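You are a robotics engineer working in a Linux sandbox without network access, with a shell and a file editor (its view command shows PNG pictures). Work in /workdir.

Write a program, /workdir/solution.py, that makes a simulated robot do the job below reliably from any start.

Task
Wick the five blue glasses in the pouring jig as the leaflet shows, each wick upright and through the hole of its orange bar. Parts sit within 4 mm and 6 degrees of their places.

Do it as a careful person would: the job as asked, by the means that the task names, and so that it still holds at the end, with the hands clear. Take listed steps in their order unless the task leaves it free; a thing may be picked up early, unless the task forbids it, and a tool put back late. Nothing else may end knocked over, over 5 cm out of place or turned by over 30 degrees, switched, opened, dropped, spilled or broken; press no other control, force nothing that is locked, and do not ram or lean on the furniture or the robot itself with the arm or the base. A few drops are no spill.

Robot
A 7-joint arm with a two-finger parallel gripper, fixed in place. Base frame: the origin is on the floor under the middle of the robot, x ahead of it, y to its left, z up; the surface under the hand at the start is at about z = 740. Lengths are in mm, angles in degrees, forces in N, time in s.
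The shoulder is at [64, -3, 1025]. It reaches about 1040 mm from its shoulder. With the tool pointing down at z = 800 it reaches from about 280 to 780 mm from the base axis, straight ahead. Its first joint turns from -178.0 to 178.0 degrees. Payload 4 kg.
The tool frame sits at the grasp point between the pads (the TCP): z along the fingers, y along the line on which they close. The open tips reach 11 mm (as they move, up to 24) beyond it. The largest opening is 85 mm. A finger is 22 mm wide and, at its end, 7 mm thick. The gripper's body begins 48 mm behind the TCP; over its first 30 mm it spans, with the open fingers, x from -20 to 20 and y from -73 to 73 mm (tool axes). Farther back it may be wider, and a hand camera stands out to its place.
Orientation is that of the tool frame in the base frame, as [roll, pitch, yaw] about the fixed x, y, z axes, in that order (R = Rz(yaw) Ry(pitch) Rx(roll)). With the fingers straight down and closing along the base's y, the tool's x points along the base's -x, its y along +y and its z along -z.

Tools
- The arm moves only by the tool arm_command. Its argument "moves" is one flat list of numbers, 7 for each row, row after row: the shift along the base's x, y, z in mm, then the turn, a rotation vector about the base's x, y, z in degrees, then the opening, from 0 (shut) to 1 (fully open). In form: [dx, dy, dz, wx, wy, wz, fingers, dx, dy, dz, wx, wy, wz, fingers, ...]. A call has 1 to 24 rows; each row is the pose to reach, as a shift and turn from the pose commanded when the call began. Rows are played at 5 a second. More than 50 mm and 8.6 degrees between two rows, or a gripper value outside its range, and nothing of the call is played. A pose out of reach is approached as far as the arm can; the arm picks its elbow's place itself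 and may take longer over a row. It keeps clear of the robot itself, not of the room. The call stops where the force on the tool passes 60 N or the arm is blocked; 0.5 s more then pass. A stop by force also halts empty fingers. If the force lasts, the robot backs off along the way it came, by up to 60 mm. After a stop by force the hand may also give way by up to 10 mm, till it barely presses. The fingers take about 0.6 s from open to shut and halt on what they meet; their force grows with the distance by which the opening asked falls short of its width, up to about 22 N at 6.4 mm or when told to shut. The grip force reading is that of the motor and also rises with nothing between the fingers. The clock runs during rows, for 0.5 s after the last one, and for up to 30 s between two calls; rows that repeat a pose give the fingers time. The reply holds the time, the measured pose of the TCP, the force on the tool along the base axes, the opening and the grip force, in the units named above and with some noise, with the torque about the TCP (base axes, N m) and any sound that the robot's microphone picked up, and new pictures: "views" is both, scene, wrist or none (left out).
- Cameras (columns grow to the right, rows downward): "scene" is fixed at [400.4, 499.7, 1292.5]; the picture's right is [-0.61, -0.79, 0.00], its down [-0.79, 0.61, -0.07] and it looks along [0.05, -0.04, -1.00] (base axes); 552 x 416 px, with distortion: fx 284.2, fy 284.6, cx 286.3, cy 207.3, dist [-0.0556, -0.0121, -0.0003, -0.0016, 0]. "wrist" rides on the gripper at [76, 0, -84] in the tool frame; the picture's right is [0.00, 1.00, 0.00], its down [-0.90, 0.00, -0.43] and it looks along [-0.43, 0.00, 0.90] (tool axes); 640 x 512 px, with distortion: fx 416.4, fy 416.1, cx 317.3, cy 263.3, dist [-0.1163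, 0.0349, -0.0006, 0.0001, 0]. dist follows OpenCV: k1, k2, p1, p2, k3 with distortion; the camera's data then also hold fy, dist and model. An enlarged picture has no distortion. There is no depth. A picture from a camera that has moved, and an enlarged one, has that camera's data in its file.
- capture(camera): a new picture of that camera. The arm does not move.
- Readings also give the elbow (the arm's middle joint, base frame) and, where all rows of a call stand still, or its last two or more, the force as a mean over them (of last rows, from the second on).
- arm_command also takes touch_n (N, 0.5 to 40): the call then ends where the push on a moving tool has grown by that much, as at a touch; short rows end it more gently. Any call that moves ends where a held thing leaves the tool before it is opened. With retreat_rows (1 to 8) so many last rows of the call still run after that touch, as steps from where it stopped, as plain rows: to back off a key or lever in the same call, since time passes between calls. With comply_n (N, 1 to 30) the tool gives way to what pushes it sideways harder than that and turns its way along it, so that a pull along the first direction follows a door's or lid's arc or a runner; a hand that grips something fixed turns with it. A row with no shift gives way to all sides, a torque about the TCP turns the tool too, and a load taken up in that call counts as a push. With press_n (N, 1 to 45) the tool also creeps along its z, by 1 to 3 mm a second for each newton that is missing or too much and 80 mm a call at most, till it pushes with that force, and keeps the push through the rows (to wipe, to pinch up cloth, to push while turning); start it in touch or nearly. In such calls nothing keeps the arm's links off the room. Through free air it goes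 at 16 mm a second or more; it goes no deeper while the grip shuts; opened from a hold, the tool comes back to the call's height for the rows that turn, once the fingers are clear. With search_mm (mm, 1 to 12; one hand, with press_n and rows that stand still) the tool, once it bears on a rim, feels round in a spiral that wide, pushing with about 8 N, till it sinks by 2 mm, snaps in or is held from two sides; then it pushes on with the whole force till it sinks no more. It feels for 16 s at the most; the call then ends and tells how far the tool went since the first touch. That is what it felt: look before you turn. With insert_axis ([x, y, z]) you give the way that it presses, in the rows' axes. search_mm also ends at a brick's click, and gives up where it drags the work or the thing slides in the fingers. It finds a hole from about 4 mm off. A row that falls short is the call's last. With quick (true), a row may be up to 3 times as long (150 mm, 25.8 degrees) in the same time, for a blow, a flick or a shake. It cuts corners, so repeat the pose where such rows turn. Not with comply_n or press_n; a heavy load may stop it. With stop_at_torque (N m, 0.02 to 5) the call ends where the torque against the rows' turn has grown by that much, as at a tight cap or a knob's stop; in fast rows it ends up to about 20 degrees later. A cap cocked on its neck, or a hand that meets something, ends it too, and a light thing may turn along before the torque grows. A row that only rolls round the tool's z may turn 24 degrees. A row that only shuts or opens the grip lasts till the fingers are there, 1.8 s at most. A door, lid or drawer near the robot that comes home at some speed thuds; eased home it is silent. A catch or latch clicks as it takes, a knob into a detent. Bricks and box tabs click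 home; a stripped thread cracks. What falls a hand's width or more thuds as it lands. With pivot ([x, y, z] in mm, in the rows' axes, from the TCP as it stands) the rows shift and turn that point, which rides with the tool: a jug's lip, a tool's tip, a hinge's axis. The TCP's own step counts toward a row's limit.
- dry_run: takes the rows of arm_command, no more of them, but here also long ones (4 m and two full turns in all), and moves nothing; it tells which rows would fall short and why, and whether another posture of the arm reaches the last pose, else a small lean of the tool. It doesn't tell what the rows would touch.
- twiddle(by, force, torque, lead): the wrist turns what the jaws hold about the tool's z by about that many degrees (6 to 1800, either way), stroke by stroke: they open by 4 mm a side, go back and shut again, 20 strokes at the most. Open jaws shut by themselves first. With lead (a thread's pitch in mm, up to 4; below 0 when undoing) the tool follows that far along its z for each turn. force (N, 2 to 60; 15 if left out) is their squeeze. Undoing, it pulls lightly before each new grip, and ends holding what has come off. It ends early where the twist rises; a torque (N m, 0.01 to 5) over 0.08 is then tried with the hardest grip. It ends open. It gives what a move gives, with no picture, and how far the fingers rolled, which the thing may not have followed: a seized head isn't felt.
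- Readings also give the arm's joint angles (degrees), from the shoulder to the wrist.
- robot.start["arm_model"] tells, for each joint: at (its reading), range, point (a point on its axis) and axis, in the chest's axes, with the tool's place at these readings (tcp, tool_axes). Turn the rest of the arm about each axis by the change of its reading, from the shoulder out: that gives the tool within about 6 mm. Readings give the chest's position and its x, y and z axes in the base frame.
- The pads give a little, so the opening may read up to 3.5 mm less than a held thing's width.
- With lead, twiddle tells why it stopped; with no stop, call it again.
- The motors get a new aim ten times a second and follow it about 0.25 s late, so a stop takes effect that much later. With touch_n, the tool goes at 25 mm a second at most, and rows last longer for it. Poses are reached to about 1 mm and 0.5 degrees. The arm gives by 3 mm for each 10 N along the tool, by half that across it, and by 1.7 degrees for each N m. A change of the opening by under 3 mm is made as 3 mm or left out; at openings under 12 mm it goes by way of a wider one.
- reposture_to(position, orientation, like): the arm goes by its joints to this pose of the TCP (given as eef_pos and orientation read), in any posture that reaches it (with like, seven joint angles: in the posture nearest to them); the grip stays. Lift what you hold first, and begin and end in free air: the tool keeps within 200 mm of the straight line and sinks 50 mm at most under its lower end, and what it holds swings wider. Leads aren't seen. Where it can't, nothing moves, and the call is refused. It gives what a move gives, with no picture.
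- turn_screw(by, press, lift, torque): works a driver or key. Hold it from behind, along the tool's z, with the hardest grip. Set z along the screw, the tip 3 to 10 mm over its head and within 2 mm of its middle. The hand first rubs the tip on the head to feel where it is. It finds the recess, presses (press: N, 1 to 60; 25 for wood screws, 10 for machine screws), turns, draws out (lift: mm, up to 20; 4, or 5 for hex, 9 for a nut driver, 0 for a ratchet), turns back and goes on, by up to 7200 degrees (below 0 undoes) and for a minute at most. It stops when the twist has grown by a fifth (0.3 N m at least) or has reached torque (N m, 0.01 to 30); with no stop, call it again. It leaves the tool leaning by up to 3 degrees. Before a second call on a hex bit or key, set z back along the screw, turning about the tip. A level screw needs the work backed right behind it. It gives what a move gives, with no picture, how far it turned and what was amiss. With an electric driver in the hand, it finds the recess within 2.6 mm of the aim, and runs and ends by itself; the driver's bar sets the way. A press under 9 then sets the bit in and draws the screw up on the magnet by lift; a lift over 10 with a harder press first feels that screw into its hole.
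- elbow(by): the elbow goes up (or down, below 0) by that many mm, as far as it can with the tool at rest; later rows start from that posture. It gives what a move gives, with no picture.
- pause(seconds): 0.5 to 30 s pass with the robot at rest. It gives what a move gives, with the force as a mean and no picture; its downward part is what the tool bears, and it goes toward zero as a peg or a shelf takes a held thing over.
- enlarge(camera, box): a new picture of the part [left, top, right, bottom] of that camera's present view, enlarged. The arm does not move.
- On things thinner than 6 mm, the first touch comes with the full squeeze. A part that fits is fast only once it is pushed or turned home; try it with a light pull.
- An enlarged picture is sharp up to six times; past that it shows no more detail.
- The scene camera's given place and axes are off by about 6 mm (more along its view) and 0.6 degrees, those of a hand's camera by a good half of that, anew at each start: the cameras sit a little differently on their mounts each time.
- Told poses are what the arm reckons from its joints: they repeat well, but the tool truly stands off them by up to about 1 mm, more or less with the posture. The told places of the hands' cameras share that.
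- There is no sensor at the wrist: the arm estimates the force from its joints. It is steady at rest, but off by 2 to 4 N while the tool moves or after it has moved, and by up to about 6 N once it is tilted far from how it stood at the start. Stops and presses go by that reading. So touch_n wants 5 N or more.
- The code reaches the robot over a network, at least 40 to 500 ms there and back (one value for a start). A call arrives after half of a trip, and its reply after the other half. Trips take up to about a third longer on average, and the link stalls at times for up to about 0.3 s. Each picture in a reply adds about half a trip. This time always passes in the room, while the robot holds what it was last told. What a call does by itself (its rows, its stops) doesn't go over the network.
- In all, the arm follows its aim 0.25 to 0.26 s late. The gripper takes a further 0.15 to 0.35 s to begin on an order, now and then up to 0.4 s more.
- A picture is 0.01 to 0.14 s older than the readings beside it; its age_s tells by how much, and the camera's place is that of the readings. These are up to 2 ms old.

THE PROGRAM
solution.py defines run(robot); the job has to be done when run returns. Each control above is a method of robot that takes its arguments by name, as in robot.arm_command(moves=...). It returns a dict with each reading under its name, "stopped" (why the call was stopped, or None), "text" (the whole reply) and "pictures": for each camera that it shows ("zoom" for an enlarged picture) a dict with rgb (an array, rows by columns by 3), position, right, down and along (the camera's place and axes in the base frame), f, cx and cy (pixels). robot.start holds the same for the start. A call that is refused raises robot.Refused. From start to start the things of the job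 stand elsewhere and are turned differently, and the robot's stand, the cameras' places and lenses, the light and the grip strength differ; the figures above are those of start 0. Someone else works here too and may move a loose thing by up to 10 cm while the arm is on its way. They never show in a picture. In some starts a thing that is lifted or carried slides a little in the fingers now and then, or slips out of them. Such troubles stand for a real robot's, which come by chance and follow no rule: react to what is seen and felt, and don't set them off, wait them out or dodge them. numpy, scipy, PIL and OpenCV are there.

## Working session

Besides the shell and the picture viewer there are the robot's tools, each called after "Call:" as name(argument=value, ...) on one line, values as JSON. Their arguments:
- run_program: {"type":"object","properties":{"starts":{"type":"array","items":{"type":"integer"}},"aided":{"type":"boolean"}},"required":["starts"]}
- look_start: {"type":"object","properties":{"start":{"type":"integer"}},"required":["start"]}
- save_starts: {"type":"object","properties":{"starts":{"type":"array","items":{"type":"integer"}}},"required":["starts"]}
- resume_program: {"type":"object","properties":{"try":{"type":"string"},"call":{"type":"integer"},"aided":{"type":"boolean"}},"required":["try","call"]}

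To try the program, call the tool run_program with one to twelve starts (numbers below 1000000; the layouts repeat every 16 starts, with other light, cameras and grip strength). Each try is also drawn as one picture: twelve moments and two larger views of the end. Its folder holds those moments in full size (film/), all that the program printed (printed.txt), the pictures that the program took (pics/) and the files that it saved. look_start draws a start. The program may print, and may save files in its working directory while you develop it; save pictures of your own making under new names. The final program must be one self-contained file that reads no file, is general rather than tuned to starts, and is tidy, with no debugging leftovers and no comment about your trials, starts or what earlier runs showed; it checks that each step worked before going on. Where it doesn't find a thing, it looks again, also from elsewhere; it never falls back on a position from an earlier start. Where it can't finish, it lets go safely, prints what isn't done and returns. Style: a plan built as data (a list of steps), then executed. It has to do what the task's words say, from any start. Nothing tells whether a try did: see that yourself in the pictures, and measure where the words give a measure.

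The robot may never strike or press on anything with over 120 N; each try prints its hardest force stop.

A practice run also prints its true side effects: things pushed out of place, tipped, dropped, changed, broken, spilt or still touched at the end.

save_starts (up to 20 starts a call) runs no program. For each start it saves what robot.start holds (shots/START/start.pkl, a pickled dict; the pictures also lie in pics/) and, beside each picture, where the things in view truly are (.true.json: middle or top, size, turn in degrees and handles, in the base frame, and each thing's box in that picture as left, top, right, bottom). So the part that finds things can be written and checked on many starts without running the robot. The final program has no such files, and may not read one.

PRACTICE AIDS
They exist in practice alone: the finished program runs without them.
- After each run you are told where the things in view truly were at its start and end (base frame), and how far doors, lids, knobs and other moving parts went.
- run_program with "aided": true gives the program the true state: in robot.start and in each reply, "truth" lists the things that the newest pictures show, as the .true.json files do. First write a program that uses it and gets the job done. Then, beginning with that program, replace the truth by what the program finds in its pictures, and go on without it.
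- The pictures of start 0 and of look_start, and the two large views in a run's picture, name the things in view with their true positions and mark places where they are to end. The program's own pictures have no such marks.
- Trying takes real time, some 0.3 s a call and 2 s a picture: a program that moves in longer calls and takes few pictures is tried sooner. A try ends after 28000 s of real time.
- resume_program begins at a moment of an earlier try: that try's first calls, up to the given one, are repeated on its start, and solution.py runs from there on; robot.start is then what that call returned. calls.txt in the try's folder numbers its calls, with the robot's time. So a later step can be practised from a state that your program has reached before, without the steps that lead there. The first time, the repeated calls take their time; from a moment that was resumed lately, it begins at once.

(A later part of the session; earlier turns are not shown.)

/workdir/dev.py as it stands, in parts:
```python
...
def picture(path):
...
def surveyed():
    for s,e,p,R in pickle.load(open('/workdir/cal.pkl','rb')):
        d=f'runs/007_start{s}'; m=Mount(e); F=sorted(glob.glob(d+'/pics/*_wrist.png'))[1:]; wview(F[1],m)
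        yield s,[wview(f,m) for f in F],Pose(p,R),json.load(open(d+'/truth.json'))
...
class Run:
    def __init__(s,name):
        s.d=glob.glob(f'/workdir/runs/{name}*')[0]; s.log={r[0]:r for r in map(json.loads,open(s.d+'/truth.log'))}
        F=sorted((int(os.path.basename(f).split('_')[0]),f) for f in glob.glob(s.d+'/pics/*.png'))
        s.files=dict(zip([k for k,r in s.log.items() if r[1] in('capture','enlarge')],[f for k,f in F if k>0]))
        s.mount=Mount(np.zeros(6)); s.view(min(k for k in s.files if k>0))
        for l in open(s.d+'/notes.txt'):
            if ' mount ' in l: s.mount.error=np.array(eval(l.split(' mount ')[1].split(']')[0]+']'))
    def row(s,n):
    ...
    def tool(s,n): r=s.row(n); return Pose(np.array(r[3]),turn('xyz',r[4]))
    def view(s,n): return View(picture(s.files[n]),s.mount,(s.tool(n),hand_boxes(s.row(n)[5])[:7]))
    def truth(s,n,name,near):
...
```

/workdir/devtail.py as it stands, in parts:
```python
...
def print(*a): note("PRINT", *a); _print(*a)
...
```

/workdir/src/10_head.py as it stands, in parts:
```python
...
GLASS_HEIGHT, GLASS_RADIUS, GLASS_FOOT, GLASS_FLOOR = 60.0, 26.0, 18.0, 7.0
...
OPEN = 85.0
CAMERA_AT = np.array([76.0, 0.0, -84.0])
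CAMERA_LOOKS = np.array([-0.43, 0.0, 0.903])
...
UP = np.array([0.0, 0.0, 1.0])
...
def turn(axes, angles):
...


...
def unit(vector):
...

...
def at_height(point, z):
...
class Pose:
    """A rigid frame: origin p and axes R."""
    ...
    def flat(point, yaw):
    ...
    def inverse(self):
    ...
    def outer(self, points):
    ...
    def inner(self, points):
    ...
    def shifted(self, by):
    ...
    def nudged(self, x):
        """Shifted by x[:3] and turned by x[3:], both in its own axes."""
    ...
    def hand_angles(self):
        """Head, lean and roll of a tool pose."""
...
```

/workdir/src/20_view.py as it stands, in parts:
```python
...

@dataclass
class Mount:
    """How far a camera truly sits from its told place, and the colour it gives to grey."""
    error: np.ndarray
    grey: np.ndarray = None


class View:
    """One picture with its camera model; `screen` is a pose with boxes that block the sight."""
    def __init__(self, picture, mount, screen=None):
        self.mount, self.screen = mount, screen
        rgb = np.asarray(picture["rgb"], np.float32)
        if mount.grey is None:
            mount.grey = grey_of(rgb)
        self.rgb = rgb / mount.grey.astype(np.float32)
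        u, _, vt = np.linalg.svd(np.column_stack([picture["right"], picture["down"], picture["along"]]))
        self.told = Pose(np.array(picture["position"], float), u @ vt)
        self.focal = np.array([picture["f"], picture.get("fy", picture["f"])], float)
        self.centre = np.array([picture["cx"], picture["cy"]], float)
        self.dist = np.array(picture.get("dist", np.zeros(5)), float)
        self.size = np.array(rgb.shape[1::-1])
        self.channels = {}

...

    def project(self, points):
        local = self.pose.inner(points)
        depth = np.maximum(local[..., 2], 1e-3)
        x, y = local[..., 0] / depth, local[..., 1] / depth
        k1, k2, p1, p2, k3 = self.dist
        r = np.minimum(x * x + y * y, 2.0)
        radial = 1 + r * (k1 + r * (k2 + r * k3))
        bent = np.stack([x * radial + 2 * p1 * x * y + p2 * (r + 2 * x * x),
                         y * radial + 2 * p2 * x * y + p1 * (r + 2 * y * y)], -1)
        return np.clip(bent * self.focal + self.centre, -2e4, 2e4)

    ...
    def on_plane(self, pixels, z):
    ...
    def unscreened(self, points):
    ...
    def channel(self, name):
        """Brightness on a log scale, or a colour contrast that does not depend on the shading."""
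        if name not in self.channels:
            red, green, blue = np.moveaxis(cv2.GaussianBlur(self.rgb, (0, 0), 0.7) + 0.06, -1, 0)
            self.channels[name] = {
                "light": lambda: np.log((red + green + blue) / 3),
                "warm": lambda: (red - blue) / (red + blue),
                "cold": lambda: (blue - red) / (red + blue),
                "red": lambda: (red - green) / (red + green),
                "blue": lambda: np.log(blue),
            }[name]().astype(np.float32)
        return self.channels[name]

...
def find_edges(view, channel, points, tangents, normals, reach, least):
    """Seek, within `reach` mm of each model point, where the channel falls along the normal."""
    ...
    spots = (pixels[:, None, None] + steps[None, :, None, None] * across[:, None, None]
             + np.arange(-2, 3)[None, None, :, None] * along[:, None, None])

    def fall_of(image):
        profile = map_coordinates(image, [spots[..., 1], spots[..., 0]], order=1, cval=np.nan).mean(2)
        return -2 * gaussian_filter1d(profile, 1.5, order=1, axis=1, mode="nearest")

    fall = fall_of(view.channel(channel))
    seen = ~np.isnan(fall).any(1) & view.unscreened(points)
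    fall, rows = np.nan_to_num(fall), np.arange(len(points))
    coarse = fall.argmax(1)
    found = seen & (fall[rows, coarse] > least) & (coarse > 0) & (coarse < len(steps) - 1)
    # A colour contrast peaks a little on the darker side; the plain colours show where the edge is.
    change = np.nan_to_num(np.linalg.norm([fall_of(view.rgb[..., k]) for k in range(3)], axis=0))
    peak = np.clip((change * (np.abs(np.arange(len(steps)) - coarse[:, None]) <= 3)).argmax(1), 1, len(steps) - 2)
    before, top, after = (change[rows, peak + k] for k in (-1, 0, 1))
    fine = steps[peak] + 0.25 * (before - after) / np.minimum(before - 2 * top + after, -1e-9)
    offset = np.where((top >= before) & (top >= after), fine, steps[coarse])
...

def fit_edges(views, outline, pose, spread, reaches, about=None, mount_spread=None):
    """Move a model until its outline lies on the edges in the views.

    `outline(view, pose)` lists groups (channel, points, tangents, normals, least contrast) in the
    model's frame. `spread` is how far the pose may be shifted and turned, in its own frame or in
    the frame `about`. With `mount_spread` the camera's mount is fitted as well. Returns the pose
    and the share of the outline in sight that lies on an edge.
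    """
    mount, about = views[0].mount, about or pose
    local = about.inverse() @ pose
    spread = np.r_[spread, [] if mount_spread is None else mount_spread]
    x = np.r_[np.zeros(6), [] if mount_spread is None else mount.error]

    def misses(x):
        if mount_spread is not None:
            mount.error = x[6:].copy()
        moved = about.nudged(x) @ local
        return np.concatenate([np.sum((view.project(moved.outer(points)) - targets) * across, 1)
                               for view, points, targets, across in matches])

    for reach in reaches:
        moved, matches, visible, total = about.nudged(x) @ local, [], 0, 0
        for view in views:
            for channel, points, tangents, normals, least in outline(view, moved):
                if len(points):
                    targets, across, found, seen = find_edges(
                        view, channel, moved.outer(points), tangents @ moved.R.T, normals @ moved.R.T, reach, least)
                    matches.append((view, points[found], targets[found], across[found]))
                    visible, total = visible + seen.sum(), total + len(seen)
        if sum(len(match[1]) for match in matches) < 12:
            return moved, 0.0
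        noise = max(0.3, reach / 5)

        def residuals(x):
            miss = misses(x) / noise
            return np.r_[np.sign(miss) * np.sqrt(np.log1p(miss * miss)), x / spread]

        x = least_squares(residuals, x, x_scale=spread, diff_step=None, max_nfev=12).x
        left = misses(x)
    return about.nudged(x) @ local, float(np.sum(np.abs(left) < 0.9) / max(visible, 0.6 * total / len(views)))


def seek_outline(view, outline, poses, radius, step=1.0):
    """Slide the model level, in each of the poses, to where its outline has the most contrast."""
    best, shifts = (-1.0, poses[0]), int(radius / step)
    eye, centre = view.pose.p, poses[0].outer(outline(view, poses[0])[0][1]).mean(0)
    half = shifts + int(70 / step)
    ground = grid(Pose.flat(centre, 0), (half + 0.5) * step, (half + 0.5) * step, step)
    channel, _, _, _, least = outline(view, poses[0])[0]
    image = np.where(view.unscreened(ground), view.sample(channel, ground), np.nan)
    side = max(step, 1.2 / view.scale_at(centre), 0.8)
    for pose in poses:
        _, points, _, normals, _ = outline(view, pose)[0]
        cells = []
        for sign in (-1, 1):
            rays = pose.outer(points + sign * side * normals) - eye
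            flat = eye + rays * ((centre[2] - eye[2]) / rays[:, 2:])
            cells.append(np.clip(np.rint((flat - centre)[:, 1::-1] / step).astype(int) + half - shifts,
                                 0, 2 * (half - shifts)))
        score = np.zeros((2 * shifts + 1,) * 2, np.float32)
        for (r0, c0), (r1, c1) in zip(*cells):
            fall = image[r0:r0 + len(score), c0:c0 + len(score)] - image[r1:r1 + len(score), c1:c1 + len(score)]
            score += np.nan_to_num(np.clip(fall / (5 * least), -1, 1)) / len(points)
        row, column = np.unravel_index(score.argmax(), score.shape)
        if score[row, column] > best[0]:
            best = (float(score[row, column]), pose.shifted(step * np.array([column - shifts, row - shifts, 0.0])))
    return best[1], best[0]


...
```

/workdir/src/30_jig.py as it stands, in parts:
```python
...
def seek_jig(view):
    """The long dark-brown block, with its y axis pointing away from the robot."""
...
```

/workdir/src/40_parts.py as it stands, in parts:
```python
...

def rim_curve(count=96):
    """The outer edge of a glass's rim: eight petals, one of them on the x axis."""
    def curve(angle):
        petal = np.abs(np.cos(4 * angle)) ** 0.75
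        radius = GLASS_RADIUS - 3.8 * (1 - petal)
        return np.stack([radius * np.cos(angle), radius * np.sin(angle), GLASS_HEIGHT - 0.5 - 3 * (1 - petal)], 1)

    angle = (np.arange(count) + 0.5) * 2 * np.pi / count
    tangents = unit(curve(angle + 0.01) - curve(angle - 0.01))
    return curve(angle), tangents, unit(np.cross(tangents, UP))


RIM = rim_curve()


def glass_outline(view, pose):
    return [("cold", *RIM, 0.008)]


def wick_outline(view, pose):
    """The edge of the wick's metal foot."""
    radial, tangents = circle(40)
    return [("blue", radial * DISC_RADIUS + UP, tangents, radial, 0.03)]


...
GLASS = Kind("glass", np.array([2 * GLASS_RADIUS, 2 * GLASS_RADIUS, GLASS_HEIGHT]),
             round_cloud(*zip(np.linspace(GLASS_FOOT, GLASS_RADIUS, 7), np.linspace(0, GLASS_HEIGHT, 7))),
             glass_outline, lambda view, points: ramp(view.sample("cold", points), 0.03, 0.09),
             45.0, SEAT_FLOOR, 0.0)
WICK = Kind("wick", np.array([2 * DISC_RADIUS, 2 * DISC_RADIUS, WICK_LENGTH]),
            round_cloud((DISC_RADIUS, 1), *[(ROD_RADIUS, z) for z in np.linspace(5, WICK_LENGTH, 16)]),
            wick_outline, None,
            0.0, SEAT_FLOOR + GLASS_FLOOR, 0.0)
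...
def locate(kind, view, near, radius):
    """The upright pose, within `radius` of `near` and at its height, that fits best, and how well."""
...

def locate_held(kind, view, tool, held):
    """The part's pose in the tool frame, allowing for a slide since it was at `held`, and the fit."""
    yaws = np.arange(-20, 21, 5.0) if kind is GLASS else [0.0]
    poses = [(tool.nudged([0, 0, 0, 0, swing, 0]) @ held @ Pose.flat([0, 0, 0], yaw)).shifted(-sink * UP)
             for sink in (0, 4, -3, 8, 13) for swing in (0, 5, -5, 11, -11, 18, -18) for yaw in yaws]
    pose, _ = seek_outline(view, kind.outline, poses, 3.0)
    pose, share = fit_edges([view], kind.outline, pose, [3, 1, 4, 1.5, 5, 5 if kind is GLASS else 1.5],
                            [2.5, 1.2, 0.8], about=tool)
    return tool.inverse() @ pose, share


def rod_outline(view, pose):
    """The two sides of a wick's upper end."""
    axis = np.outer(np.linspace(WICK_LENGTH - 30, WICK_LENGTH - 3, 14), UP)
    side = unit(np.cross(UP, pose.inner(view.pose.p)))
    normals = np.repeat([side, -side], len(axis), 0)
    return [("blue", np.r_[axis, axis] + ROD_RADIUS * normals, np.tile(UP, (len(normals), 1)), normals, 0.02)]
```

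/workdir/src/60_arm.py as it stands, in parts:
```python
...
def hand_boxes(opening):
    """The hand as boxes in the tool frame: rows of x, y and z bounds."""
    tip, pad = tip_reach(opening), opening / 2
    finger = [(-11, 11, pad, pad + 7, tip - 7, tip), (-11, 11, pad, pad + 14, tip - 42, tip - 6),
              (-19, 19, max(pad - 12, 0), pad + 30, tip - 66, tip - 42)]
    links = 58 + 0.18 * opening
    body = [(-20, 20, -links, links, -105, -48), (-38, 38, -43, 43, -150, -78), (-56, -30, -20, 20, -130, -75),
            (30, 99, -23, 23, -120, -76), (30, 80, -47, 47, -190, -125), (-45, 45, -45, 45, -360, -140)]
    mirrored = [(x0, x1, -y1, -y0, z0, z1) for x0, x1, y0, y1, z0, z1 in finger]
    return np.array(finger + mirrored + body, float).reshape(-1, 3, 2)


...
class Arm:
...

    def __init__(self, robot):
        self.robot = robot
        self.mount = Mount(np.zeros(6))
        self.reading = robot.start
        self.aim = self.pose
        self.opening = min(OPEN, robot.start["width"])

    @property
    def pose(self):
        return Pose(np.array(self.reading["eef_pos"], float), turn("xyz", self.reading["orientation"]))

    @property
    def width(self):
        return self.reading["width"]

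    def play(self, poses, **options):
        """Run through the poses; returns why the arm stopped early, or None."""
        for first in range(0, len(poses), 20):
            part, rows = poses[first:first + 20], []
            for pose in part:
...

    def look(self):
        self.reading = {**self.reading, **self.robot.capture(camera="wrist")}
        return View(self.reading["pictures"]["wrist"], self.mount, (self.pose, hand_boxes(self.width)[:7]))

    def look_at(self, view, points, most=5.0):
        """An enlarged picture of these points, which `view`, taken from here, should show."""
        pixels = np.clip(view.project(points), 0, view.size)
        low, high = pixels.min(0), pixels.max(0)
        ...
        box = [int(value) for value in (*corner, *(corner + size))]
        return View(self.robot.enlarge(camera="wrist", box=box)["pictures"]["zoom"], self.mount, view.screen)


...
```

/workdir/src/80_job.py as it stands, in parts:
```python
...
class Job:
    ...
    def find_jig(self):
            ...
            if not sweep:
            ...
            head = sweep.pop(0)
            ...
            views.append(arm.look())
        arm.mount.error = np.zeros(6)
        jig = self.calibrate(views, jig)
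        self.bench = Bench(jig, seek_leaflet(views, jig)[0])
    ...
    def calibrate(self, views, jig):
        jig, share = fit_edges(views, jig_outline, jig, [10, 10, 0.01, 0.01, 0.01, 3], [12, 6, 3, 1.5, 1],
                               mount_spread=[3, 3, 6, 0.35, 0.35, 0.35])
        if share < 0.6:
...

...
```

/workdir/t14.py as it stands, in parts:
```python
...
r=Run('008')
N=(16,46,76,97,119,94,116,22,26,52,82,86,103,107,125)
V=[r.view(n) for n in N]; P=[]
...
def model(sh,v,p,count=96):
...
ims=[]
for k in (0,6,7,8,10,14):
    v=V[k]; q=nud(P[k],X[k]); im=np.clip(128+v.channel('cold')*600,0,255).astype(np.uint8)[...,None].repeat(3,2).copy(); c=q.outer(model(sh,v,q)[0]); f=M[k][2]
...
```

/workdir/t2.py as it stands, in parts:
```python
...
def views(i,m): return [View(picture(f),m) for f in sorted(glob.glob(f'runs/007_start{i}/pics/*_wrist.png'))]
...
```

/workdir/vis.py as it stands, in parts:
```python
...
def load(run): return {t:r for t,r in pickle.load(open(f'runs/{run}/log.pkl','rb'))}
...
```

View /workdir/pics/a.png

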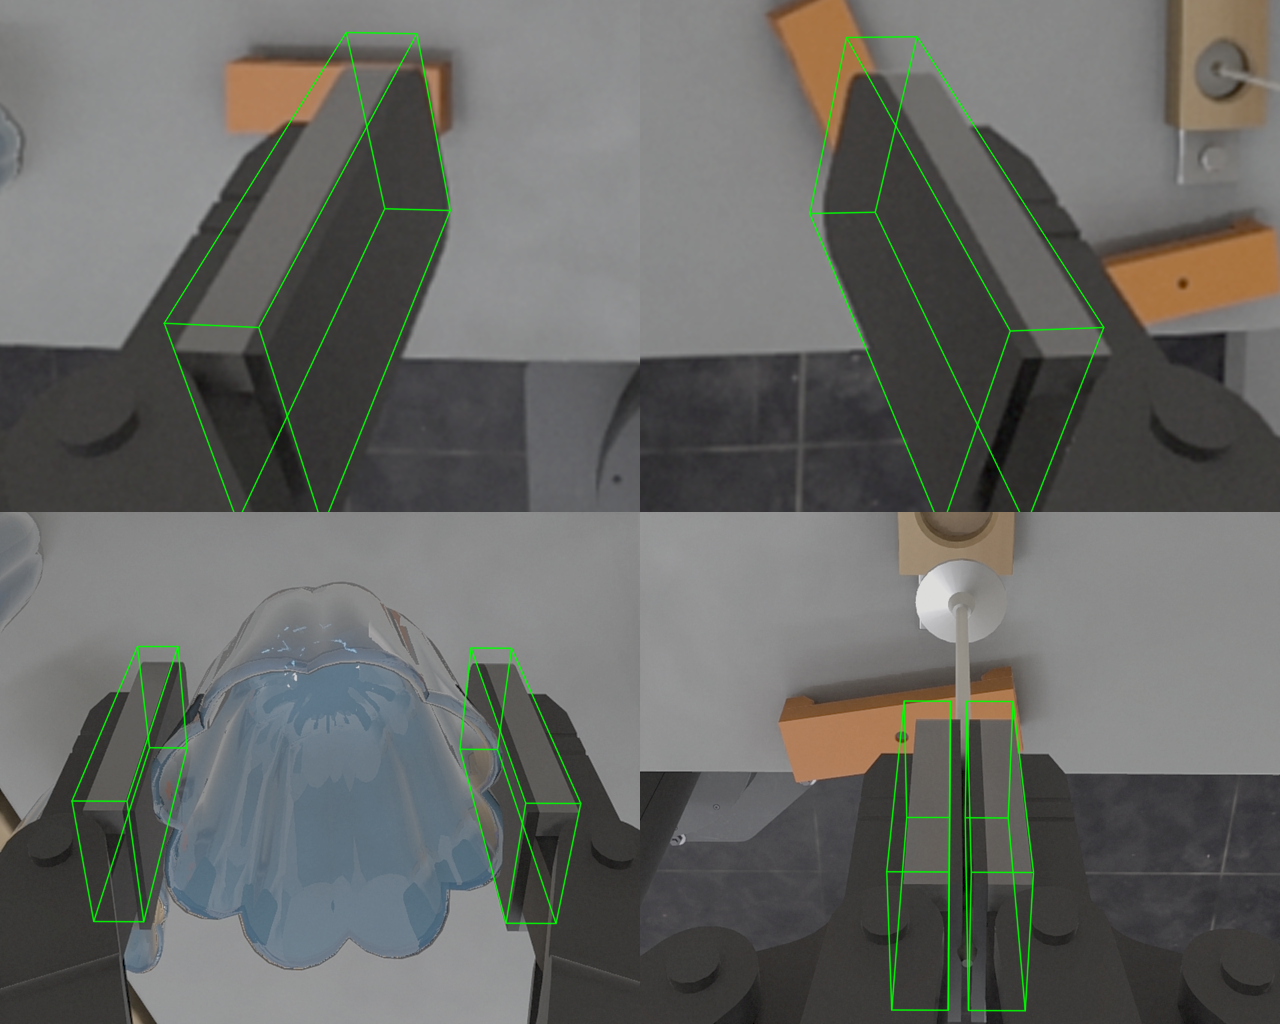

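Call:
save_starts(starts=[100,101,102,103,104,105,106,107,108,109,110,111,112,113,114,115,116,117,118,119])

```text
shots/100: start.pkl, pics/000_scene.true.json, pics/000_wrist.true.json
shots/101: start.pkl, pics/000_scene.true.json, pics/000_wrist.true.json
shots/102: start.pkl, pics/000_scene.true.json, pics/000_wrist.true.json
shots/103: start.pkl, pics/000_scene.true.json, pics/000_wrist.true.json
shots/104: start.pkl, pics/000_scene.true.json, pics/000_wrist.true.json
shots/105: start.pkl, pics/000_scene.true.json, pics/000_wrist.true.json
shots/106: start.pkl, pics/000_scene.true.json, pics/000_wrist.true.json
shots/107: start.pkl, pics/000_scene.true.json, pics/000_wrist.true.json
shots/108: start.pkl, pics/000_scene.true.json, pics/000_wrist.true.json
shots/109: start.pkl, pics/000_scene.true.json, pics/000_wrist.true.json
shots/110: start.pkl, pics/000_scene.true.json, pics/000_wrist.true.json
shots/111: start.pkl, pics/000_scene.true.json, pics/000_wrist.true.json
shots/112: start.pkl, pics/000_scene.true.json, pics/000_wrist.true.json
shots/113: start.pkl, pics/000_scene.true.json, pics/000_wrist.true.json
shots/114: start.pkl, pics/000_scene.true.json, pics/000_wrist.true.json
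shots/115: start.pkl, pics/000_scene.true.json, pics/000_wrist.true.json
shots/116: start.pkl, pics/000_scene.true.json, pics/000_wrist.true.json
shots/117: start.pkl, pics/000_scene.true.json, pics/000_wrist.true.json
shots/118: start.pkl, pics/000_scene.true.json, pics/000_wrist.true.json
shots/119: start.pkl, pics/000_scene.true.json, pics/000_wrist.true.json
```

Call:
save_starts(starts=[120,121,122,123,124,125,126,127,128,129,130,131,132,133,134,135,136,137,138,139])

```text
shots/120: start.pkl, pics/000_scene.true.json, pics/000_wrist.true.json
shots/121: start.pkl, pics/000_scene.true.json, pics/000_wrist.true.json
shots/122: start.pkl, pics/000_scene.true.json, pics/000_wrist.true.json
shots/123: start.pkl, pics/000_scene.true.json, pics/000_wrist.true.json
shots/124: start.pkl, pics/000_scene.true.json, pics/000_wrist.true.json
shots/125: start.pkl, pics/000_scene.true.json, pics/000_wrist.true.json
shots/126: start.pkl, pics/000_scene.true.json, pics/000_wrist.true.json
shots/127: start.pkl, pics/000_scene.true.json, pics/000_wrist.true.json
shots/128: start.pkl, pics/000_scene.true.json, pics/000_wrist.true.json
shots/129: start.pkl, pics/000_scene.true.json, pics/000_wrist.true.json
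shots/130: start.pkl, pics/000_scene.true.json, pics/000_wrist.true.json
shots/131: start.pkl, pics/000_scene.true.json, pics/000_wrist.true.json
shots/132: start.pkl, pics/000_scene.true.json, pics/000_wrist.true.json
shots/133: start.pkl, pics/000_scene.true.json, pics/000_wrist.true.json
shots/134: start.pkl, pics/000_scene.true.json, pics/000_wrist.true.json
shots/135: start.pkl, pics/000_scene.true.json, pics/000_wrist.true.json
shots/136: start.pkl, pics/000_scene.true.json, pics/000_wrist.true.json
shots/137: start.pkl, pics/000_scene.true.json, pics/000_wrist.true.json
shots/138: start.pkl, pics/000_scene.true.json, pics/000_wrist.true.json
shots/139: start.pkl, pics/000_scene.true.json, pics/000_wrist.true.json
```

```bash
cd /workdir && python - <<'E'
s=open('src/20_view.py').read()
s=s.replace('''@dataclass
class Mount:
    """How far a camera truly sits from its told place, and the colour it gives to grey."""
    error: np.ndarray
    grey: np.ndarray = None
''','''class Mount:
    """How a camera differs from its told data (shift, turn, focal length), and its colour for grey."""

    def __init__(self):
        self.error = np.zeros(7)
        self.grey = None
''')
s=s.replace('''        self.focal = np.array([picture["f"], picture.get("fy", picture["f"])], float)''','''        self.told_focal = np.array([picture["f"], picture.get("fy", picture["f"])], float)''')
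s=s.replace('''    def project(self, points):''','''    @property
    def focal(self):
        return self.told_focal * (1 + self.mount.error[6])

    def project(self, points):''')
a=s.index('def fit_edges'); b=s.index('def seek_outline')
s=s[:a]+'''def fit_edges(views, outline, pose, spread, reaches, about=None, mount_spread=None):
    """Move a model until its outline lies on the edges in the views.

    `outline(view, pose)` lists groups (channel, points, tangents, normals, least contrast) in the
    model's frame. `spread` is how far the pose may be shifted and turned, in its own frame or in
    the frame `about`. With `mount_spread` the camera's mount is fitted too, with the open fingers
    as a second model. Returns the pose and the share of the outline in sight that lies on an edge.
    """
    mount, about = views[0].mount, about or pose
    local, calibrating = about.inverse() @ pose, mount_spread is not None
    spread = np.r_[spread, mount_spread if calibrating else []]
    x = np.r_[np.zeros(6), mount.error if calibrating else []]

    def misses(x):
        if calibrating:
            mount.error = x[6:].copy()
        moved = about.nudged(x) @ local
        return np.concatenate([np.sum((view.project((fixed or moved).outer(points)) - targets) * across, 1)
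                               for view, fixed, points, targets, across in matches])

    def residuals(x):
        miss = misses(x) / max(0.3, reach / 5)
        return np.r_[np.sign(miss) * np.sqrt(np.log1p(miss * miss)), x / spread]

    for reach in reaches:
        moved, matches, visible, total = about.nudged(x) @ local, [], 0, 0
        for view in views:
            groups = [(None, group) for group in outline(view, moved)]
            groups += [(view.screen[0], group) for group in FINGER_OUTLINE] if calibrating else []
            for fixed, (channel, points, tangents, normals, least) in groups:
                frame = fixed or moved
                targets, across, found, seen = find_edges(
                    view, channel, frame.outer(points), tangents @ frame.R.T, normals @ frame.R.T, reach, least)
                if fixed is None:
                    seen &= view.unscreened(frame.outer(points))
                matches.append((view, fixed, points[found & seen], targets[found & seen], across[found & seen]))
                visible, total = visible + seen.sum(), total + len(seen)
        if sum(len(match[2]) for match in matches) < 12:
            return moved, 0.0
        x = least_squares(residuals, x, x_scale=spread, max_nfev=12).x
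    return about.nudged(x) @ local, float(np.sum(np.abs(misses(x)) < 0.9) / max(visible, 0.6 * total / len(views)))


'''+s[b:]
s=s.replace("    seen = ~np.isnan(fall).any(1) & view.unscreened(points)\n","    seen = ~np.isnan(fall).any(1)\n")
s=s.replace('''                "warm": lambda''','''                "dark": lambda: -np.log((red + green + blue) / 3),
                "warm": lambda''')
s+='''

def finger_outline(gap=42.5, far=-11.0, near=11.0, tip=11.0):
    """Edges of the open fingers that stand out against the table, in the tool frame."""
    x, y, z = np.eye(3)
    rows = []
    for side in (-1, 1):
        rows += [([far, side * gap, depth], z, -side * y) for depth in np.linspace(-12, 5, 12)]
        rows += [([across, side * gap, tip], x, -side * y) for across in np.linspace(-6, 6, 10)]
        rows += [([near, side * (gap + out), tip], y, x) for out in np.linspace(1.5, 5.5, 8)]
    return [("dark", *map(np.array, zip(*rows)), 0.03)]


FINGER_OUTLINE = finger_outline()
'''
open('src/20_view.py','w').write(s)
for f in ('src/60_arm.py','src/80_job.py','dev.py'):
    s=open(f).read().replace('Mount(np.zeros(6))','Mount()').replace("        arm.mount.error = np.zeros(6)\n","").replace("mount_spread=[3, 3, 6, 0.35, 0.35, 0.35])","mount_spread=[3, 3, 6, 0.35, 0.35, 0.35, 0.006])")
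    s=s.replace("m=Mount(e);","m=Mount(); m.error=np.r_[e,0][:7];").replace("s.mount.error=np.array(eval(l.split(' mount ')[1].split(']')[0]+']'))","s.mount.error=np.r_[eval(l.split(' mount ')[1].split(']')[0]+']'),0][:7]")
    open(f,'w').write(s)
E
cat > t16.py <<'E'
import dev
from dev import *
S=[pickle.load(open(f,'rb')) for f in glob.glob('shots/*/start.pkl')]
print(len(S),np.array([s['width'] for s in S]).mean(),np.array([s['width'] for s in S]).std())
C=[]
for s in S:
    t=Pose(np.array(s['eef_pos']),turn('xyz',s['orientation'])); v=View(s['pictures']['wrist'],Mount()); c=t.inverse()@v.told; C.append(np.r_[c.p,c.R[:,2],v.focal[0]])
print(np.mean(C,0),np.std(C,0))
def fit(geo):
    FO=finger_outline(*geo); E=[];Q=[]
    for s in S:
        t=Pose(np.array(s['eef_pos']),turn('xyz',s['orientation'])); v=View(s['pictures']['wrist'],Mount())
        p,q=fit_edges([v],lambda v,p:FO,t,[5,5,8,.001,.001,.5],[8,4,2,1,.6]); E.append((t.inverse()@p).p); Q.append(q)
    E=np.array(E);Q=np.array(Q); g=Q>.85; print(geo,g.sum(),'mean',E[g].mean(0),'sd',E[g].std(0)); return E,Q
fit((42.5,-11,11,11)); fit((42.5,-11,9.5,11)); fit((42.5,-11,9,11));fit((42.5,-11,8,11))
E
python t16.py
```

```text
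56 85.17142857142858 0.09202927661946594
[ 76.73  -0.08 -84.16  -0.43   0.     0.9  416.4 ] [0.48 0.46 0.42 0.   0.   0.   0.  ]
(42.5, -11, 11, 11) 18 mean [-2.43  0.3   3.23] sd [2.26 2.18 3.59]
(42.5, -11, 9.5, 11) 35 mean [-0.67 -0.04  2.17] sd [2.33 2.18 3.45]
(42.5, -11, 9, 11) 36 mean [-0.68 -0.1   2.28] sd [2.68 2.2  3.41]
(42.5, -11, 8, 11) 42 mean [-0.02 -0.04  2.29] sd [2.65 2.05 3.62]
```

```bash
cd /workdir && cat > t16.py <<'E'
import dev
from dev import *
S=[pickle.load(open(f,'rb')) for f in glob.glob('shots/*/start.pkl')]
V=[(Pose(np.array(s['eef_pos']),turn('xyz',s['orientation'])),View(s['pictures']['wrist'],Mount())) for s in S]
geo=np.array([42.5,-11,8,13.]); kinds=np.tile(np.r_[[0]*12,[1]*10,[2]*8],2)
for it in range(5):
    FO=finger_outline(*geo); E=[];Q=[];R=[]
    for t,v in V:
        p,q=fit_edges([v],lambda v,p:FO,t,[5,5,8,.001,.001,.5],[8,4,2,1,.6]); E.append((t.inverse()@p).p); Q.append(q)
        c,P,T,N,l=FO[0]; tg,a,f,_=find_edges(v,c,p.outer(P),T@p.R.T,N@p.R.T,1,l); d=np.sum((tg-v.project(p.outer(P)))*a,1); d[~f]=np.nan; R.append(d)
    E=np.array(E);Q=np.array(Q); g=Q>.8; R=np.nanmedian(np.array(R)[g],0); print(geo,g.sum(),'mean',E[g].mean(0),'sd',E[g].std(0),[round(np.mean(R[kinds==k]),2) for k in range(3)])
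    m=E[g].mean(0); geo+=[0,m[0],m[0]+2*np.mean(R[kinds==2]),m[2]]
print(R)
r=Run('008'); print(np.array([(r.tool(n).inverse()@r.view(n).told).p for n in sorted(r.files)[::5]]).T)
E
python t16.py
```

```text
[ 42.5 -11.    8.   13. ] 45 mean [-0.05 -0.12  0.27] sd [2.59 2.02 3.53] [np.float64(0.07), np.float64(-0.07), np.float64(0.08)]
[ 42.5  -11.05   8.11  13.27] 46 mean [ 0.02 -0.12 -0.16] sd [2.63 2.   3.54] [np.float64(0.04), np.float64(-0.04), np.float64(0.05)]
[ 42.5  -11.03   8.23  13.11] 46 mean [-0.04 -0.12 -0.04] sd [2.63 2.   3.54] [np.float64(0.03), np.float64(-0.03), np.float64(0.03)]
[ 42.5  -11.07   8.25  13.07] 45 mean [-0.11 -0.12  0.06] sd [2.59 2.02 3.52] [np.float64(0.01), np.float64(-0.02), np.float64(0.02)]
[ 42.5  -11.19   8.18  13.13] 46 mean [ 0.07 -0.12 -0.11] sd [2.63 1.99 3.54] [np.float64(0.01), np.float64(-0.01), np.float64(0.02)]
[ 0.02  0.02  0.02  0.01  0.01  0.01  0.01 -0.    0.    0.   -0.    0.   -0.01 -0.01 -0.01 -0.01 -0.01 -0.   -0.01 -0.02 -0.02 -0.03  0.   -0.01 -0.03 -0.03  0.02  0.07  0.08  0.08 -0.    0.01 -0.
  0.   -0.   -0.    0.   -0.    0.    0.01  0.01  0.01  0.01  0.    0.   -0.   -0.01 -0.01 -0.   -0.01 -0.   -0.02  0.02  0.01 -0.03 -0.04 -0.03  0.04  0.05  0.05]
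[[ 75.9   77.64  75.67  77.46  77.13  76.63  76.09  76.1   76.98  78.04  76.44  76.22  75.99]
 [  0.58   0.17  -0.41   0.25  -0.27   0.56  -0.1    0.47  -0.09  -0.7    0.47  -0.04  -0.21]
 [-84.39 -84.04 -84.26 -84.16 -83.89 -84.28 -84.14 -84.24 -84.44 -84.12 -84.   -83.94 -84.  ]]
```

```bash
cd /workdir && cat > t17.py <<'E'
from dev import *
r=Run('008'); c0=None
for n in sorted(r.files)[::4]:
    c=r.tool(n).inverse()@r.view(n).told; c0=c0 or c
    print(n,r.log[n][1],r.log[n][3] is not None,c.p,Rotation.from_matrix(c.R@c0.R.T).as_rotvec(degrees=True),r.tool(n).hand_angles(),json.load(open(r.files[n][:-4]+'.json')).get('age_s'))
print(json.load(open(r.files[n][:-4]+'.json')))
E
python t17.py
```

```text
4 capture False [ 75.9    0.58 -84.39] [0. 0. 0.] [44.4 24.9 -0.2] 0.027
13 capture False [ 77.2    0.28 -84.37] [-0.03  0.03  0.01] [-45.   -0.2   0.1] 0.034
22 enlarge False [ 77.43   0.24 -84.14] [ 0.04 -0.01 -0.09] [-45.6  -0.1   0.1] 0.053
35 enlarge False [ 76.33  -0.13 -84.27] [ 0.1   0.05 -0.07] [-68.7  33.3  -1.9] 0.043
46 enlarge False [ 77.46   0.25 -84.16] [ 0.01  0.03 -0.07] [-42.2   0.1  -0.2] 0.042
55 enlarge False [ 77.13  -0.27 -83.89] [ 0.01  0.02 -0.06] [-77.4  13.6   2.6] 0.047
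72 enlarge False [ 76.95   0.07 -83.94] [-0.    0.01 -0.05] [-44.8  11.9  -0.1] 0.028
82 enlarge False [ 76.42   0.5  -84.01] [ 0.03 -0.05 -0.02] [19.4  9.9  0.1] 0.042
94 enlarge False [ 75.93  -0.27 -84.16] [ 0.08 -0.06 -0.07] [135.5  12.4  -0.3] 0.047
103 enlarge False [ 76.1    0.47 -84.24] [ 0.04 -0.04 -0.1 ] [76.7 10.5 -0.1] 0.039
116 enlarge False [ 76.98  -0.09 -84.44] [-0.02 -0.01 -0.05] [-45.   11.9   0.3] 0.041
125 enlarge False [ 78.2   -0.1  -84.87] [0.05 0.01 0.  ] [-77.2 -30.    0. ] 0.029
138 enlarge False [ 75.63  -0.08 -84.01] [ 0.04 -0.08 -0.03] [135.2  11.8  -0.1] 0.021
147 enlarge False [ 76.51   0.71 -84.3 ] [ 0.   -0.01 -0.08] [44.9 -0.   0. ] 0.023
159 enlarge False [ 76.22  -0.04 -83.84] [-0.02 -0.03 -0.02] [119.9  -0.7  -0.6] 0.036
175 enlarge False [ 75.99  -0.21 -84.  ] [ 0.05 -0.04  0.02] [134.8  -0.6   0.2] 0.027
{'position': [543.7, 326.2, 990.4], 'right': [0.7095, 0.7047, -0.0042], 'down': [0.6341, -0.6359, 0.44], 'along': [0.3074, -0.3148, -0.898], 'f': 820.9, 'cx': 306.9, 'cy': 96.5, 'age_s': 0.027}
```

```bash
cd /workdir && python - <<'E'
s=open('src/20_view.py').read()
a=s.index('def finger_outline')
s=s[:a]+'''def finger_outline():
    """Edges of the open fingers' rounded tips that stand out against the table, in the tool frame."""
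    x, y, z = np.eye(3)
    rows = []
    for side in (-1, 1):
        rows += [([-11.1, side * OPEN / 2, depth], z, -side * y) for depth in np.linspace(-12, 5, 12)]
        rows += [([across, side * OPEN / 2, 13.1], x, -side * y) for across in np.linspace(-6, 6, 10)]
        rows += [([8.2, side * (OPEN / 2 + out), 13.1], y, x) for out in np.linspace(1.5, 5.5, 8)]
    return [("dark", *map(np.array, zip(*rows)), 0.03)]


FINGER_OUTLINE = finger_outline()
'''
open('src/20_view.py','w').write(s)
s=open('src/10_head.py').read().replace("CAMERA_AT = np.array([76.0, 0.0, -84.0])","CAMERA_AT = np.array([76.7, 0.0, -84.2])"); open('src/10_head.py','w').write(s)
s=open('src/60_arm.py').read()
s=s.replace("(-19, 19, max(pad - 12, 0), pad + 30, tip - 66, tip - 42)]","(-19, 19, pad, pad + 30, tip - 66, tip - 42)]")
s=s.replace('''    def look(self):
        self.reading = {**self.reading, **self.robot.capture(camera="wrist")}
        return View(self.reading["pictures"]["wrist"], self.mount, (self.pose, hand_boxes(self.width)[:7]))
''','''    def view_of(self, picture):
        """The camera's place is taken from the tool's, so that the two share their errors."""
        picture = {**picture, "position": self.pose.outer(CAMERA_AT)}
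        return View(picture, self.mount, (self.pose, hand_boxes(self.width)[:7]))

    def look(self):
        return self.view_of(self.robot.capture(camera="wrist")["pictures"]["wrist"])
''')
s=s.replace('''return View(self.robot.enlarge(camera="wrist", box=box)["pictures"]["zoom"], self.mount, view.screen)''','''return self.view_of(self.robot.enlarge(camera="wrist", box=box)["pictures"]["zoom"])''')
open('src/60_arm.py','w').write(s)
s=open('dev.py').read()
s=s.replace("return View(picture(s.files[n]),s.mount,","return View({**picture(s.files[n]),'position':s.tool(n).outer(CAMERA_AT)},s.mount,")
open('dev.py','w').write(s)
E
cat > t13.py <<'E'
from dev import *
r=Run('008'); r.mount.error=np.zeros(7)
V=[r.view(k) for k in sorted(r.files)[:5]]; j=seek_jig(V[0])[0]
for W in (V[:3],V):
    j,q=fit_edges(W,jig_outline,j,[10,10,.01,.01,.01,3],[12,6,3,1.5,1],None,[3,3,6,.35,.35,.35,.006]); print(j.p,j.yaw,q,r.mount.error[:6],r.mount.error[6])
s=[l for l in open(r.d+'/notes.txt') if ' mount ' not in l]
open(r.d+'/notes.txt','w').write(''.join(s)+' mount %s\n'%r.mount.error.tolist())
E
python t13.py; sed -i 's/N=(16,46,76,97,119,94,116,22,26,52/N=(16,46,76,97,119,94,116,22,52/; s/for k in (0,6,7,8,10,14)/for k in (0,6,7,8,10,13)/; /v.screen=/d; s/M.append(find_edges(v,.cold.,q.outer(c),t@q.R.T,n@q.R.T,reach,.006))/e=list(find_edges(v,"cold",q.outer(c),t@q.R.T,n@q.R.T,reach,.012)); u=v.unscreened(q.outer(c)); e[2]\&=u; e[3]\&=u; M.append(e)/' t14.py; python t14.py
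```

```text
[492.98 379.07 740.  ] -45.01194598182941 0.9416909620991254 [-1.87 -1.81  0.29  0.26  0.12 -0.25] -0.008165849907203948
[491.91 377.96 740.  ] -45.018119700187555 0.9632224168126094 [-1.86 -2.31  0.77 -0.04  0.13 -0.26] -0.011370506768226766
0 0 0 0 0 0 0 0 0 0 1 0 2 0 [25.82  4.23  3.49  0.74 57.16  0.84] 0.18591087478896945
[25.69  4.75  3.73  0.66 57.34  0.98] 0.15602612646787625
[25.6   4.86  3.88  0.64 57.42  1.05] 0.14656940929709072
[25.63  4.76  3.79  0.66 57.41  1.02] 0.14956981505632505
[25.63  4.94  4.02  0.63 57.3   1.04] 0.1433694282137008
16 [ 0.29  0.36 -0.19] 0.92 96 0.12
46 [0.   0.78 0.41] 0.94 96 0.13
76 [ 0.02 -0.14  0.03] 0.95 96 0.11
97 [ 0.34  0.53 -0.43] 0.96 96 0.1
119 [ 0.64 -3.06 -0.08] 0.67 96 0.15
94 [-1.41 -0.42 -0.32] 0.94 96 0.13
116 [-0.6  -0.14 -0.01] 0.93 96 0.1
22 [-0.02 -0.4   0.12] 0.89 83 0.22
52 [ 0.16  0.34 -0.71] 0.89 87 0.19
82 [0.31 0.17 0.39] 0.88 88 0.14
86 [-0.84 -0.57 -0.11] 0.9 89 0.12
103 [-0.16  0.27 -0.42] 0.88 81 0.18
107 [ 0.54 -1.16 -0.67] 0.89 81 0.29
125 [ 1.95 -7.59 -0.68] 0.81 89 0.26
```

```bash
cd /workdir && sed -i 's/\[-11.1, side/[-11.0, side/; s/OPEN \/ 2, 13.1\]/OPEN \/ 2, 11.0]/; s/\[8.2, side \* (OPEN \/ 2 + out), 13.1\]/[9.5, side * (OPEN \/ 2 + out), 11.0]/' src/20_view.py && python t13.py && python t14.py
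```

```text
[493.5  379.94 740.  ] -45.008460521896964 0.9474452554744526 [-1.67 -1.58 -2.79  0.42  0.07 -0.26] -0.0009432463546273554
[491.91 377.98 740.  ] -45.024562217241474 0.9623467600700525 [-1.84 -2.17 -1.95 -0.01  0.13 -0.25] -0.0040325397751028915
0 0 0 0 0 0 0 0 0 0 1 0 2 0 [25.88  4.15  3.42  0.74 58.89  0.73] 0.1638014761135749
[25.85  4.46  3.44  0.69 59.08  0.78] 0.13717939244084246
[25.71  4.6   3.64  0.67 59.05  0.92] 0.13007292220475836
[25.68  4.78  3.8   0.64 59.07  0.93] 0.134660045813112
[25.68  4.73  3.76  0.65 59.04  0.94] 0.1366798910660936
16 [ 0.07 -0.41 -0.3 ] 0.94 96 0.11
46 [0.69 0.38 0.38] 0.94 96 0.12
76 [ 0.49 -0.04 -0.04] 0.98 96 0.11
97 [-0.09  0.55 -0.44] 0.99 96 0.1
119 [ 0.08 -0.86 -0.13] 0.7 96 0.12
94 [-0.96 -0.42 -0.35] 0.97 96 0.12
116 [-1.04 -0.13  0.  ] 0.96 96 0.07
22 [-0.21 -1.11  0.21] 0.89 83 0.23
52 [ 0.73 -0.03 -0.58] 0.87 87 0.17
82 [0.62 0.21 0.27] 0.88 88 0.13
86 [-0.53 -0.52 -0.14] 0.9 89 0.15
103 [-0.48  0.29 -0.45] 0.88 81 0.21
107 [ 0.26 -1.18 -0.61] 0.9 81 0.23
125 [ 0.63 -3.69 -0.44] 0.85 88 0.22
```

```bash
cd /workdir && python - <<'E'
s=open('src/40_parts.py').read()
a=s.index('def rim_curve'); b=s.index('def wick_outline')
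s=s[:a]+'''def rim_curve(count=96):
    """Points and tangents along a glass's rim: eight petals, one of them on the x axis."""
    def curve(angle):
        dip = 1 - np.abs(np.cos(4 * angle)) ** 0.65
        radius = GLASS_RADIUS - 0.3 - 4.7 * dip
        return np.stack([radius * np.cos(angle), radius * np.sin(angle), GLASS_HEIGHT - 1 - 3.7 * dip], 1)

    angle = (np.arange(count) + 0.5) * 2 * np.pi / count
    return curve(angle), unit(curve(angle + 0.01) - curve(angle - 0.01))


RIM_POINTS, RIM_TANGENTS = rim_curve()


def glass_outline(view, pose):
    normals = unit(np.cross(RIM_TANGENTS, pose.inner(view.pose.p) - RIM_POINTS))
    return [("cold", RIM_POINTS + 0.95 * normals, RIM_TANGENTS, normals, 0.008)]


'''+s[b:]
a=s.index('def locate_held'); b=s.index('def rod_outline')
s=s[:a]+'''def locate_held(kind, view, tool, held):
    """The part's pose in the tool frame, allowing for a slide since it was at `held`, and the fit."""
    def refined(pose):
        spread = [3, 1, 4, 1.5, 5, 5 if kind is GLASS else 1.5]
        pose, share = fit_edges([view], kind.outline, pose, spread, [2.0, 1.2, 0.8], about=tool)
        return tool.inverse() @ pose, share

    fits = [refined(tool @ held)]
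    yaws = np.arange(-20, 21, 5.0) if kind is GLASS else [0.0]
    for sink, swing in itertools.product((0, 5, 11), (0, 6, -6, 13, -13)):
        if max(share for _, share in fits) > 0.85:
            break
        slid = (tool.nudged([0, 0, 0, 0, swing, 0]) @ held).shifted(-sink * UP)
        fits.append(refined(seek_outline(view, kind.outline, [slid @ Pose.flat([0, 0, 0], yaw) for yaw in yaws], 4.0)[0]))
    return max(fits, key=lambda fit: fit[1])


'''+s[b:]
open('src/40_parts.py','w').write(s)
E
cat > t18.py <<'E'
from dev import *
import time
r=Run('008')
def fm(p): return np.r_[p.p,Rotation.from_matrix(p.R).as_euler('xyz',degrees=True)].round(1)
for s,g,H in ((16,19,(22,26)),(46,49,(52,55)),(76,79,(82,86)),(97,100,(103,107)),(119,122,(125,129))):
    t=r.truth(s,'flower',r.tool(s).p); pose,q=locate(GLASS,r.view(s),at_height(t['centre'],740),12); print('sight',pose.p-t['centre'],round(q,2))
    held=r.tool(g).inverse()@pose
    for n in H:
        t0=time.time(); h,q=locate_held(GLASS,r.view(n),r.tool(n),held); t=r.truth(n,'flower',r.tool(n).p)
        bad=[locate_held(GLASS,r.view(n),r.tool(n),Pose(np.array(d[:3]),turn('y',d[3]))@held) for d in ((4,0,-6,0),(0,0,-4,9),(-3,0,-8,-8))]
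        print('  ',n,fm(held.inverse()@h),round(q,2),(r.tool(n)@h).outer(30*UP)-t['centre'],[(round(np.linalg.norm(b.p-h.p),1),round(k,2)) for b,k in bad],round(time.time()-t0,1))
for n in (94,116):
    t=r.truth(n,'flower',r.view(n).on_plane([320,256],790)); pose,q=locate(GLASS,r.view(n),at_height(t['centre'],746.2),10); print('insp',pose.p-t['centre'],round(q,2))
pose,q=locate(WICK,r.view(141),np.array([623,86,744.]),10); print(pose.p,q); held=r.tool(144).inverse()@pose
for n in (147,151):
    h,q=locate_held(WICK,r.view(n),r.tool(n),held); t=r.truth(n,'long',r.tool(n).p); print('  ',n,fm(held.inverse()@h),round(q,2),(r.tool(n)@h).outer(50*UP)-t['centre'])
E
python t18.py | sed 's/np.float64//g'; python t10.py | grep glass | sed 's/np.float64//g'
```

```text
sight [  0.37  -0.13 -30.  ] 0.99
   22 [-0.8  0.7  0.3  1.   0.3  0.5] 0.94 [ 0.49 -0.23 -0.21] [((0.1), 0.94), ((2.4), 0.89), ((0.7), 0.94)] 0.7
   26 [-2.   1.8 -0.3  1.2  1.1  0.9] 0.95 [ 1.76 -0.56 -1.09] [((1.0), 0.94), ((0.4), 0.95), ((0.2), 0.95)] 1.3
sight [  0.74   0.26 -30.  ] 0.98
   52 [-1.   1.1 -0.3  0.8  0.1 -0.3] 0.91 [-0.1   0.49 -0.78] [((0.4), 0.9), ((0.2), 0.9), ((0.0), 0.9)] 1.0
   55 [-1.   1.2 -0.2  1.   0.3  0.2] 0.92 [ 0.24  0.79 -0.64] [((0.2), 0.94), ((0.2), 0.92), ((0.0), 0.91)] 1.3
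sight [  0.46   0.02 -30.  ] 1.0
   82 [-0.5 -1.5 -0.4 -0.1  0.8  0.1] 0.95 [-0.05  0.11 -0.48] [((0.5), 0.94), ((2.5), 0.92), ((2.4), 0.87)] 1.0
   86 [-0.9 -1.2 -0.4  0.1  1.1 -0.3] 0.9 [ 0.57 -0.38 -0.03] [((0.1), 0.91), ((3.0), 0.93), ((0.1), 0.9)] 0.7
sight [  0.56  -0.05 -30.  ] 1.0
   103 [-0.9 -0.9 -0.1 -0.3  1.5 -0.1] 0.96 [-0.16 -0.4  -0.52] [((0.3), 0.98), ((1.4), 0.9), ((0.3), 0.96)] 0.6
   107 [ 0.2 -0.6  0.1 -0.3  0.5  0.3] 0.93 [ 0.62  0.39 -0.11] [((0.3), 0.93), ((2.4), 0.86), ((0.1), 0.91)] 0.7
sight [ -0.05   0.9  -30.  ] 0.79
   125 [-0.1  0.6  0.4 -0.9 -0.1  0.1] 0.85 [-0.06  1.66  0.54] [((0.5), 0.85), ((9.5), 0.72), ((9.3), 0.66)] 2.6
   129 [  6.4 -12.4  -3.  -11.9  -7.3  -4.6] 0.69 [-4.46  0.62 -5.42] [((21.2), 0.54), ((7.0), 0.68), ((6.9), 0.45)] 4.3
insp [  0.97  -0.35 -29.8 ] 0.98
insp [  0.87  -0.7  -29.8 ] 0.99
[623.77  84.71 744.  ] 0.975
   147 [ 0.7 -0.2  0.8 -0.1 -0.2 -0. ] 0.85 [0.54 0.11 0.97]
   151 [ 0.4 -0.3  0.4 -0.  -0.3 -0. ] 0.95 [-0.03 -0.1  -0.24]
0 glass 5 [(0.82, 0.2), (0.89, 0.5), (0.8, 0.4), (0.9, 0.8), (0.8, 0.7)] bad 2 [(0.31, 26), (0.4, 31)]
1 glass 5 [(0.91, 0.4), (0.83, 1.2), (0.86, 1.1), (0.79, 0.1), (0.88, 0.9)] bad 2 [(0.29, 27), (0.33, 21)]
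3 glass 5 [(0.94, 0.4), (0.71, 0.5), (0.77, 0.9), (0.93, 0.6), (0.83, 0.3)] bad 1 [(0.0, 189)]
5 glass 5 [(0.86, 1.5), (0.91, 1.1), (0.89, 1.2), (0.69, 1.8), (0.72, 1.9)] bad 2 [(0.3, 21), (0.36, 34)]
8 glass 5 [(0.77, 1.8), (0.79, 1.3), (0.89, 1.9), (0.89, 0.9), (0.83, 1.0)] bad 1 [(0.35, 32)]
9 glass 5 [(0.91, 1.3), (0.64, 1.5), (0.75, 0.6), (0.88, 1.3), (0.84, 1.3)] bad 2 [(0.3, 31), (0.35, 30)]
13 glass 5 [(0.89, 1.0), (0.91, 0.3), (0.85, 1.0), (0.72, 0.4), (0.8, 0.8)] bad 1 [(0.33, 26)]
15 glass 5 [(0.88, 2.3), (0.88, 2.6), (0.78, 1.9), (0.93, 2.4), (0.8, 2.3)] bad 3 [(0.37, 29), (0.38, 24), (0.4, 22)]
```

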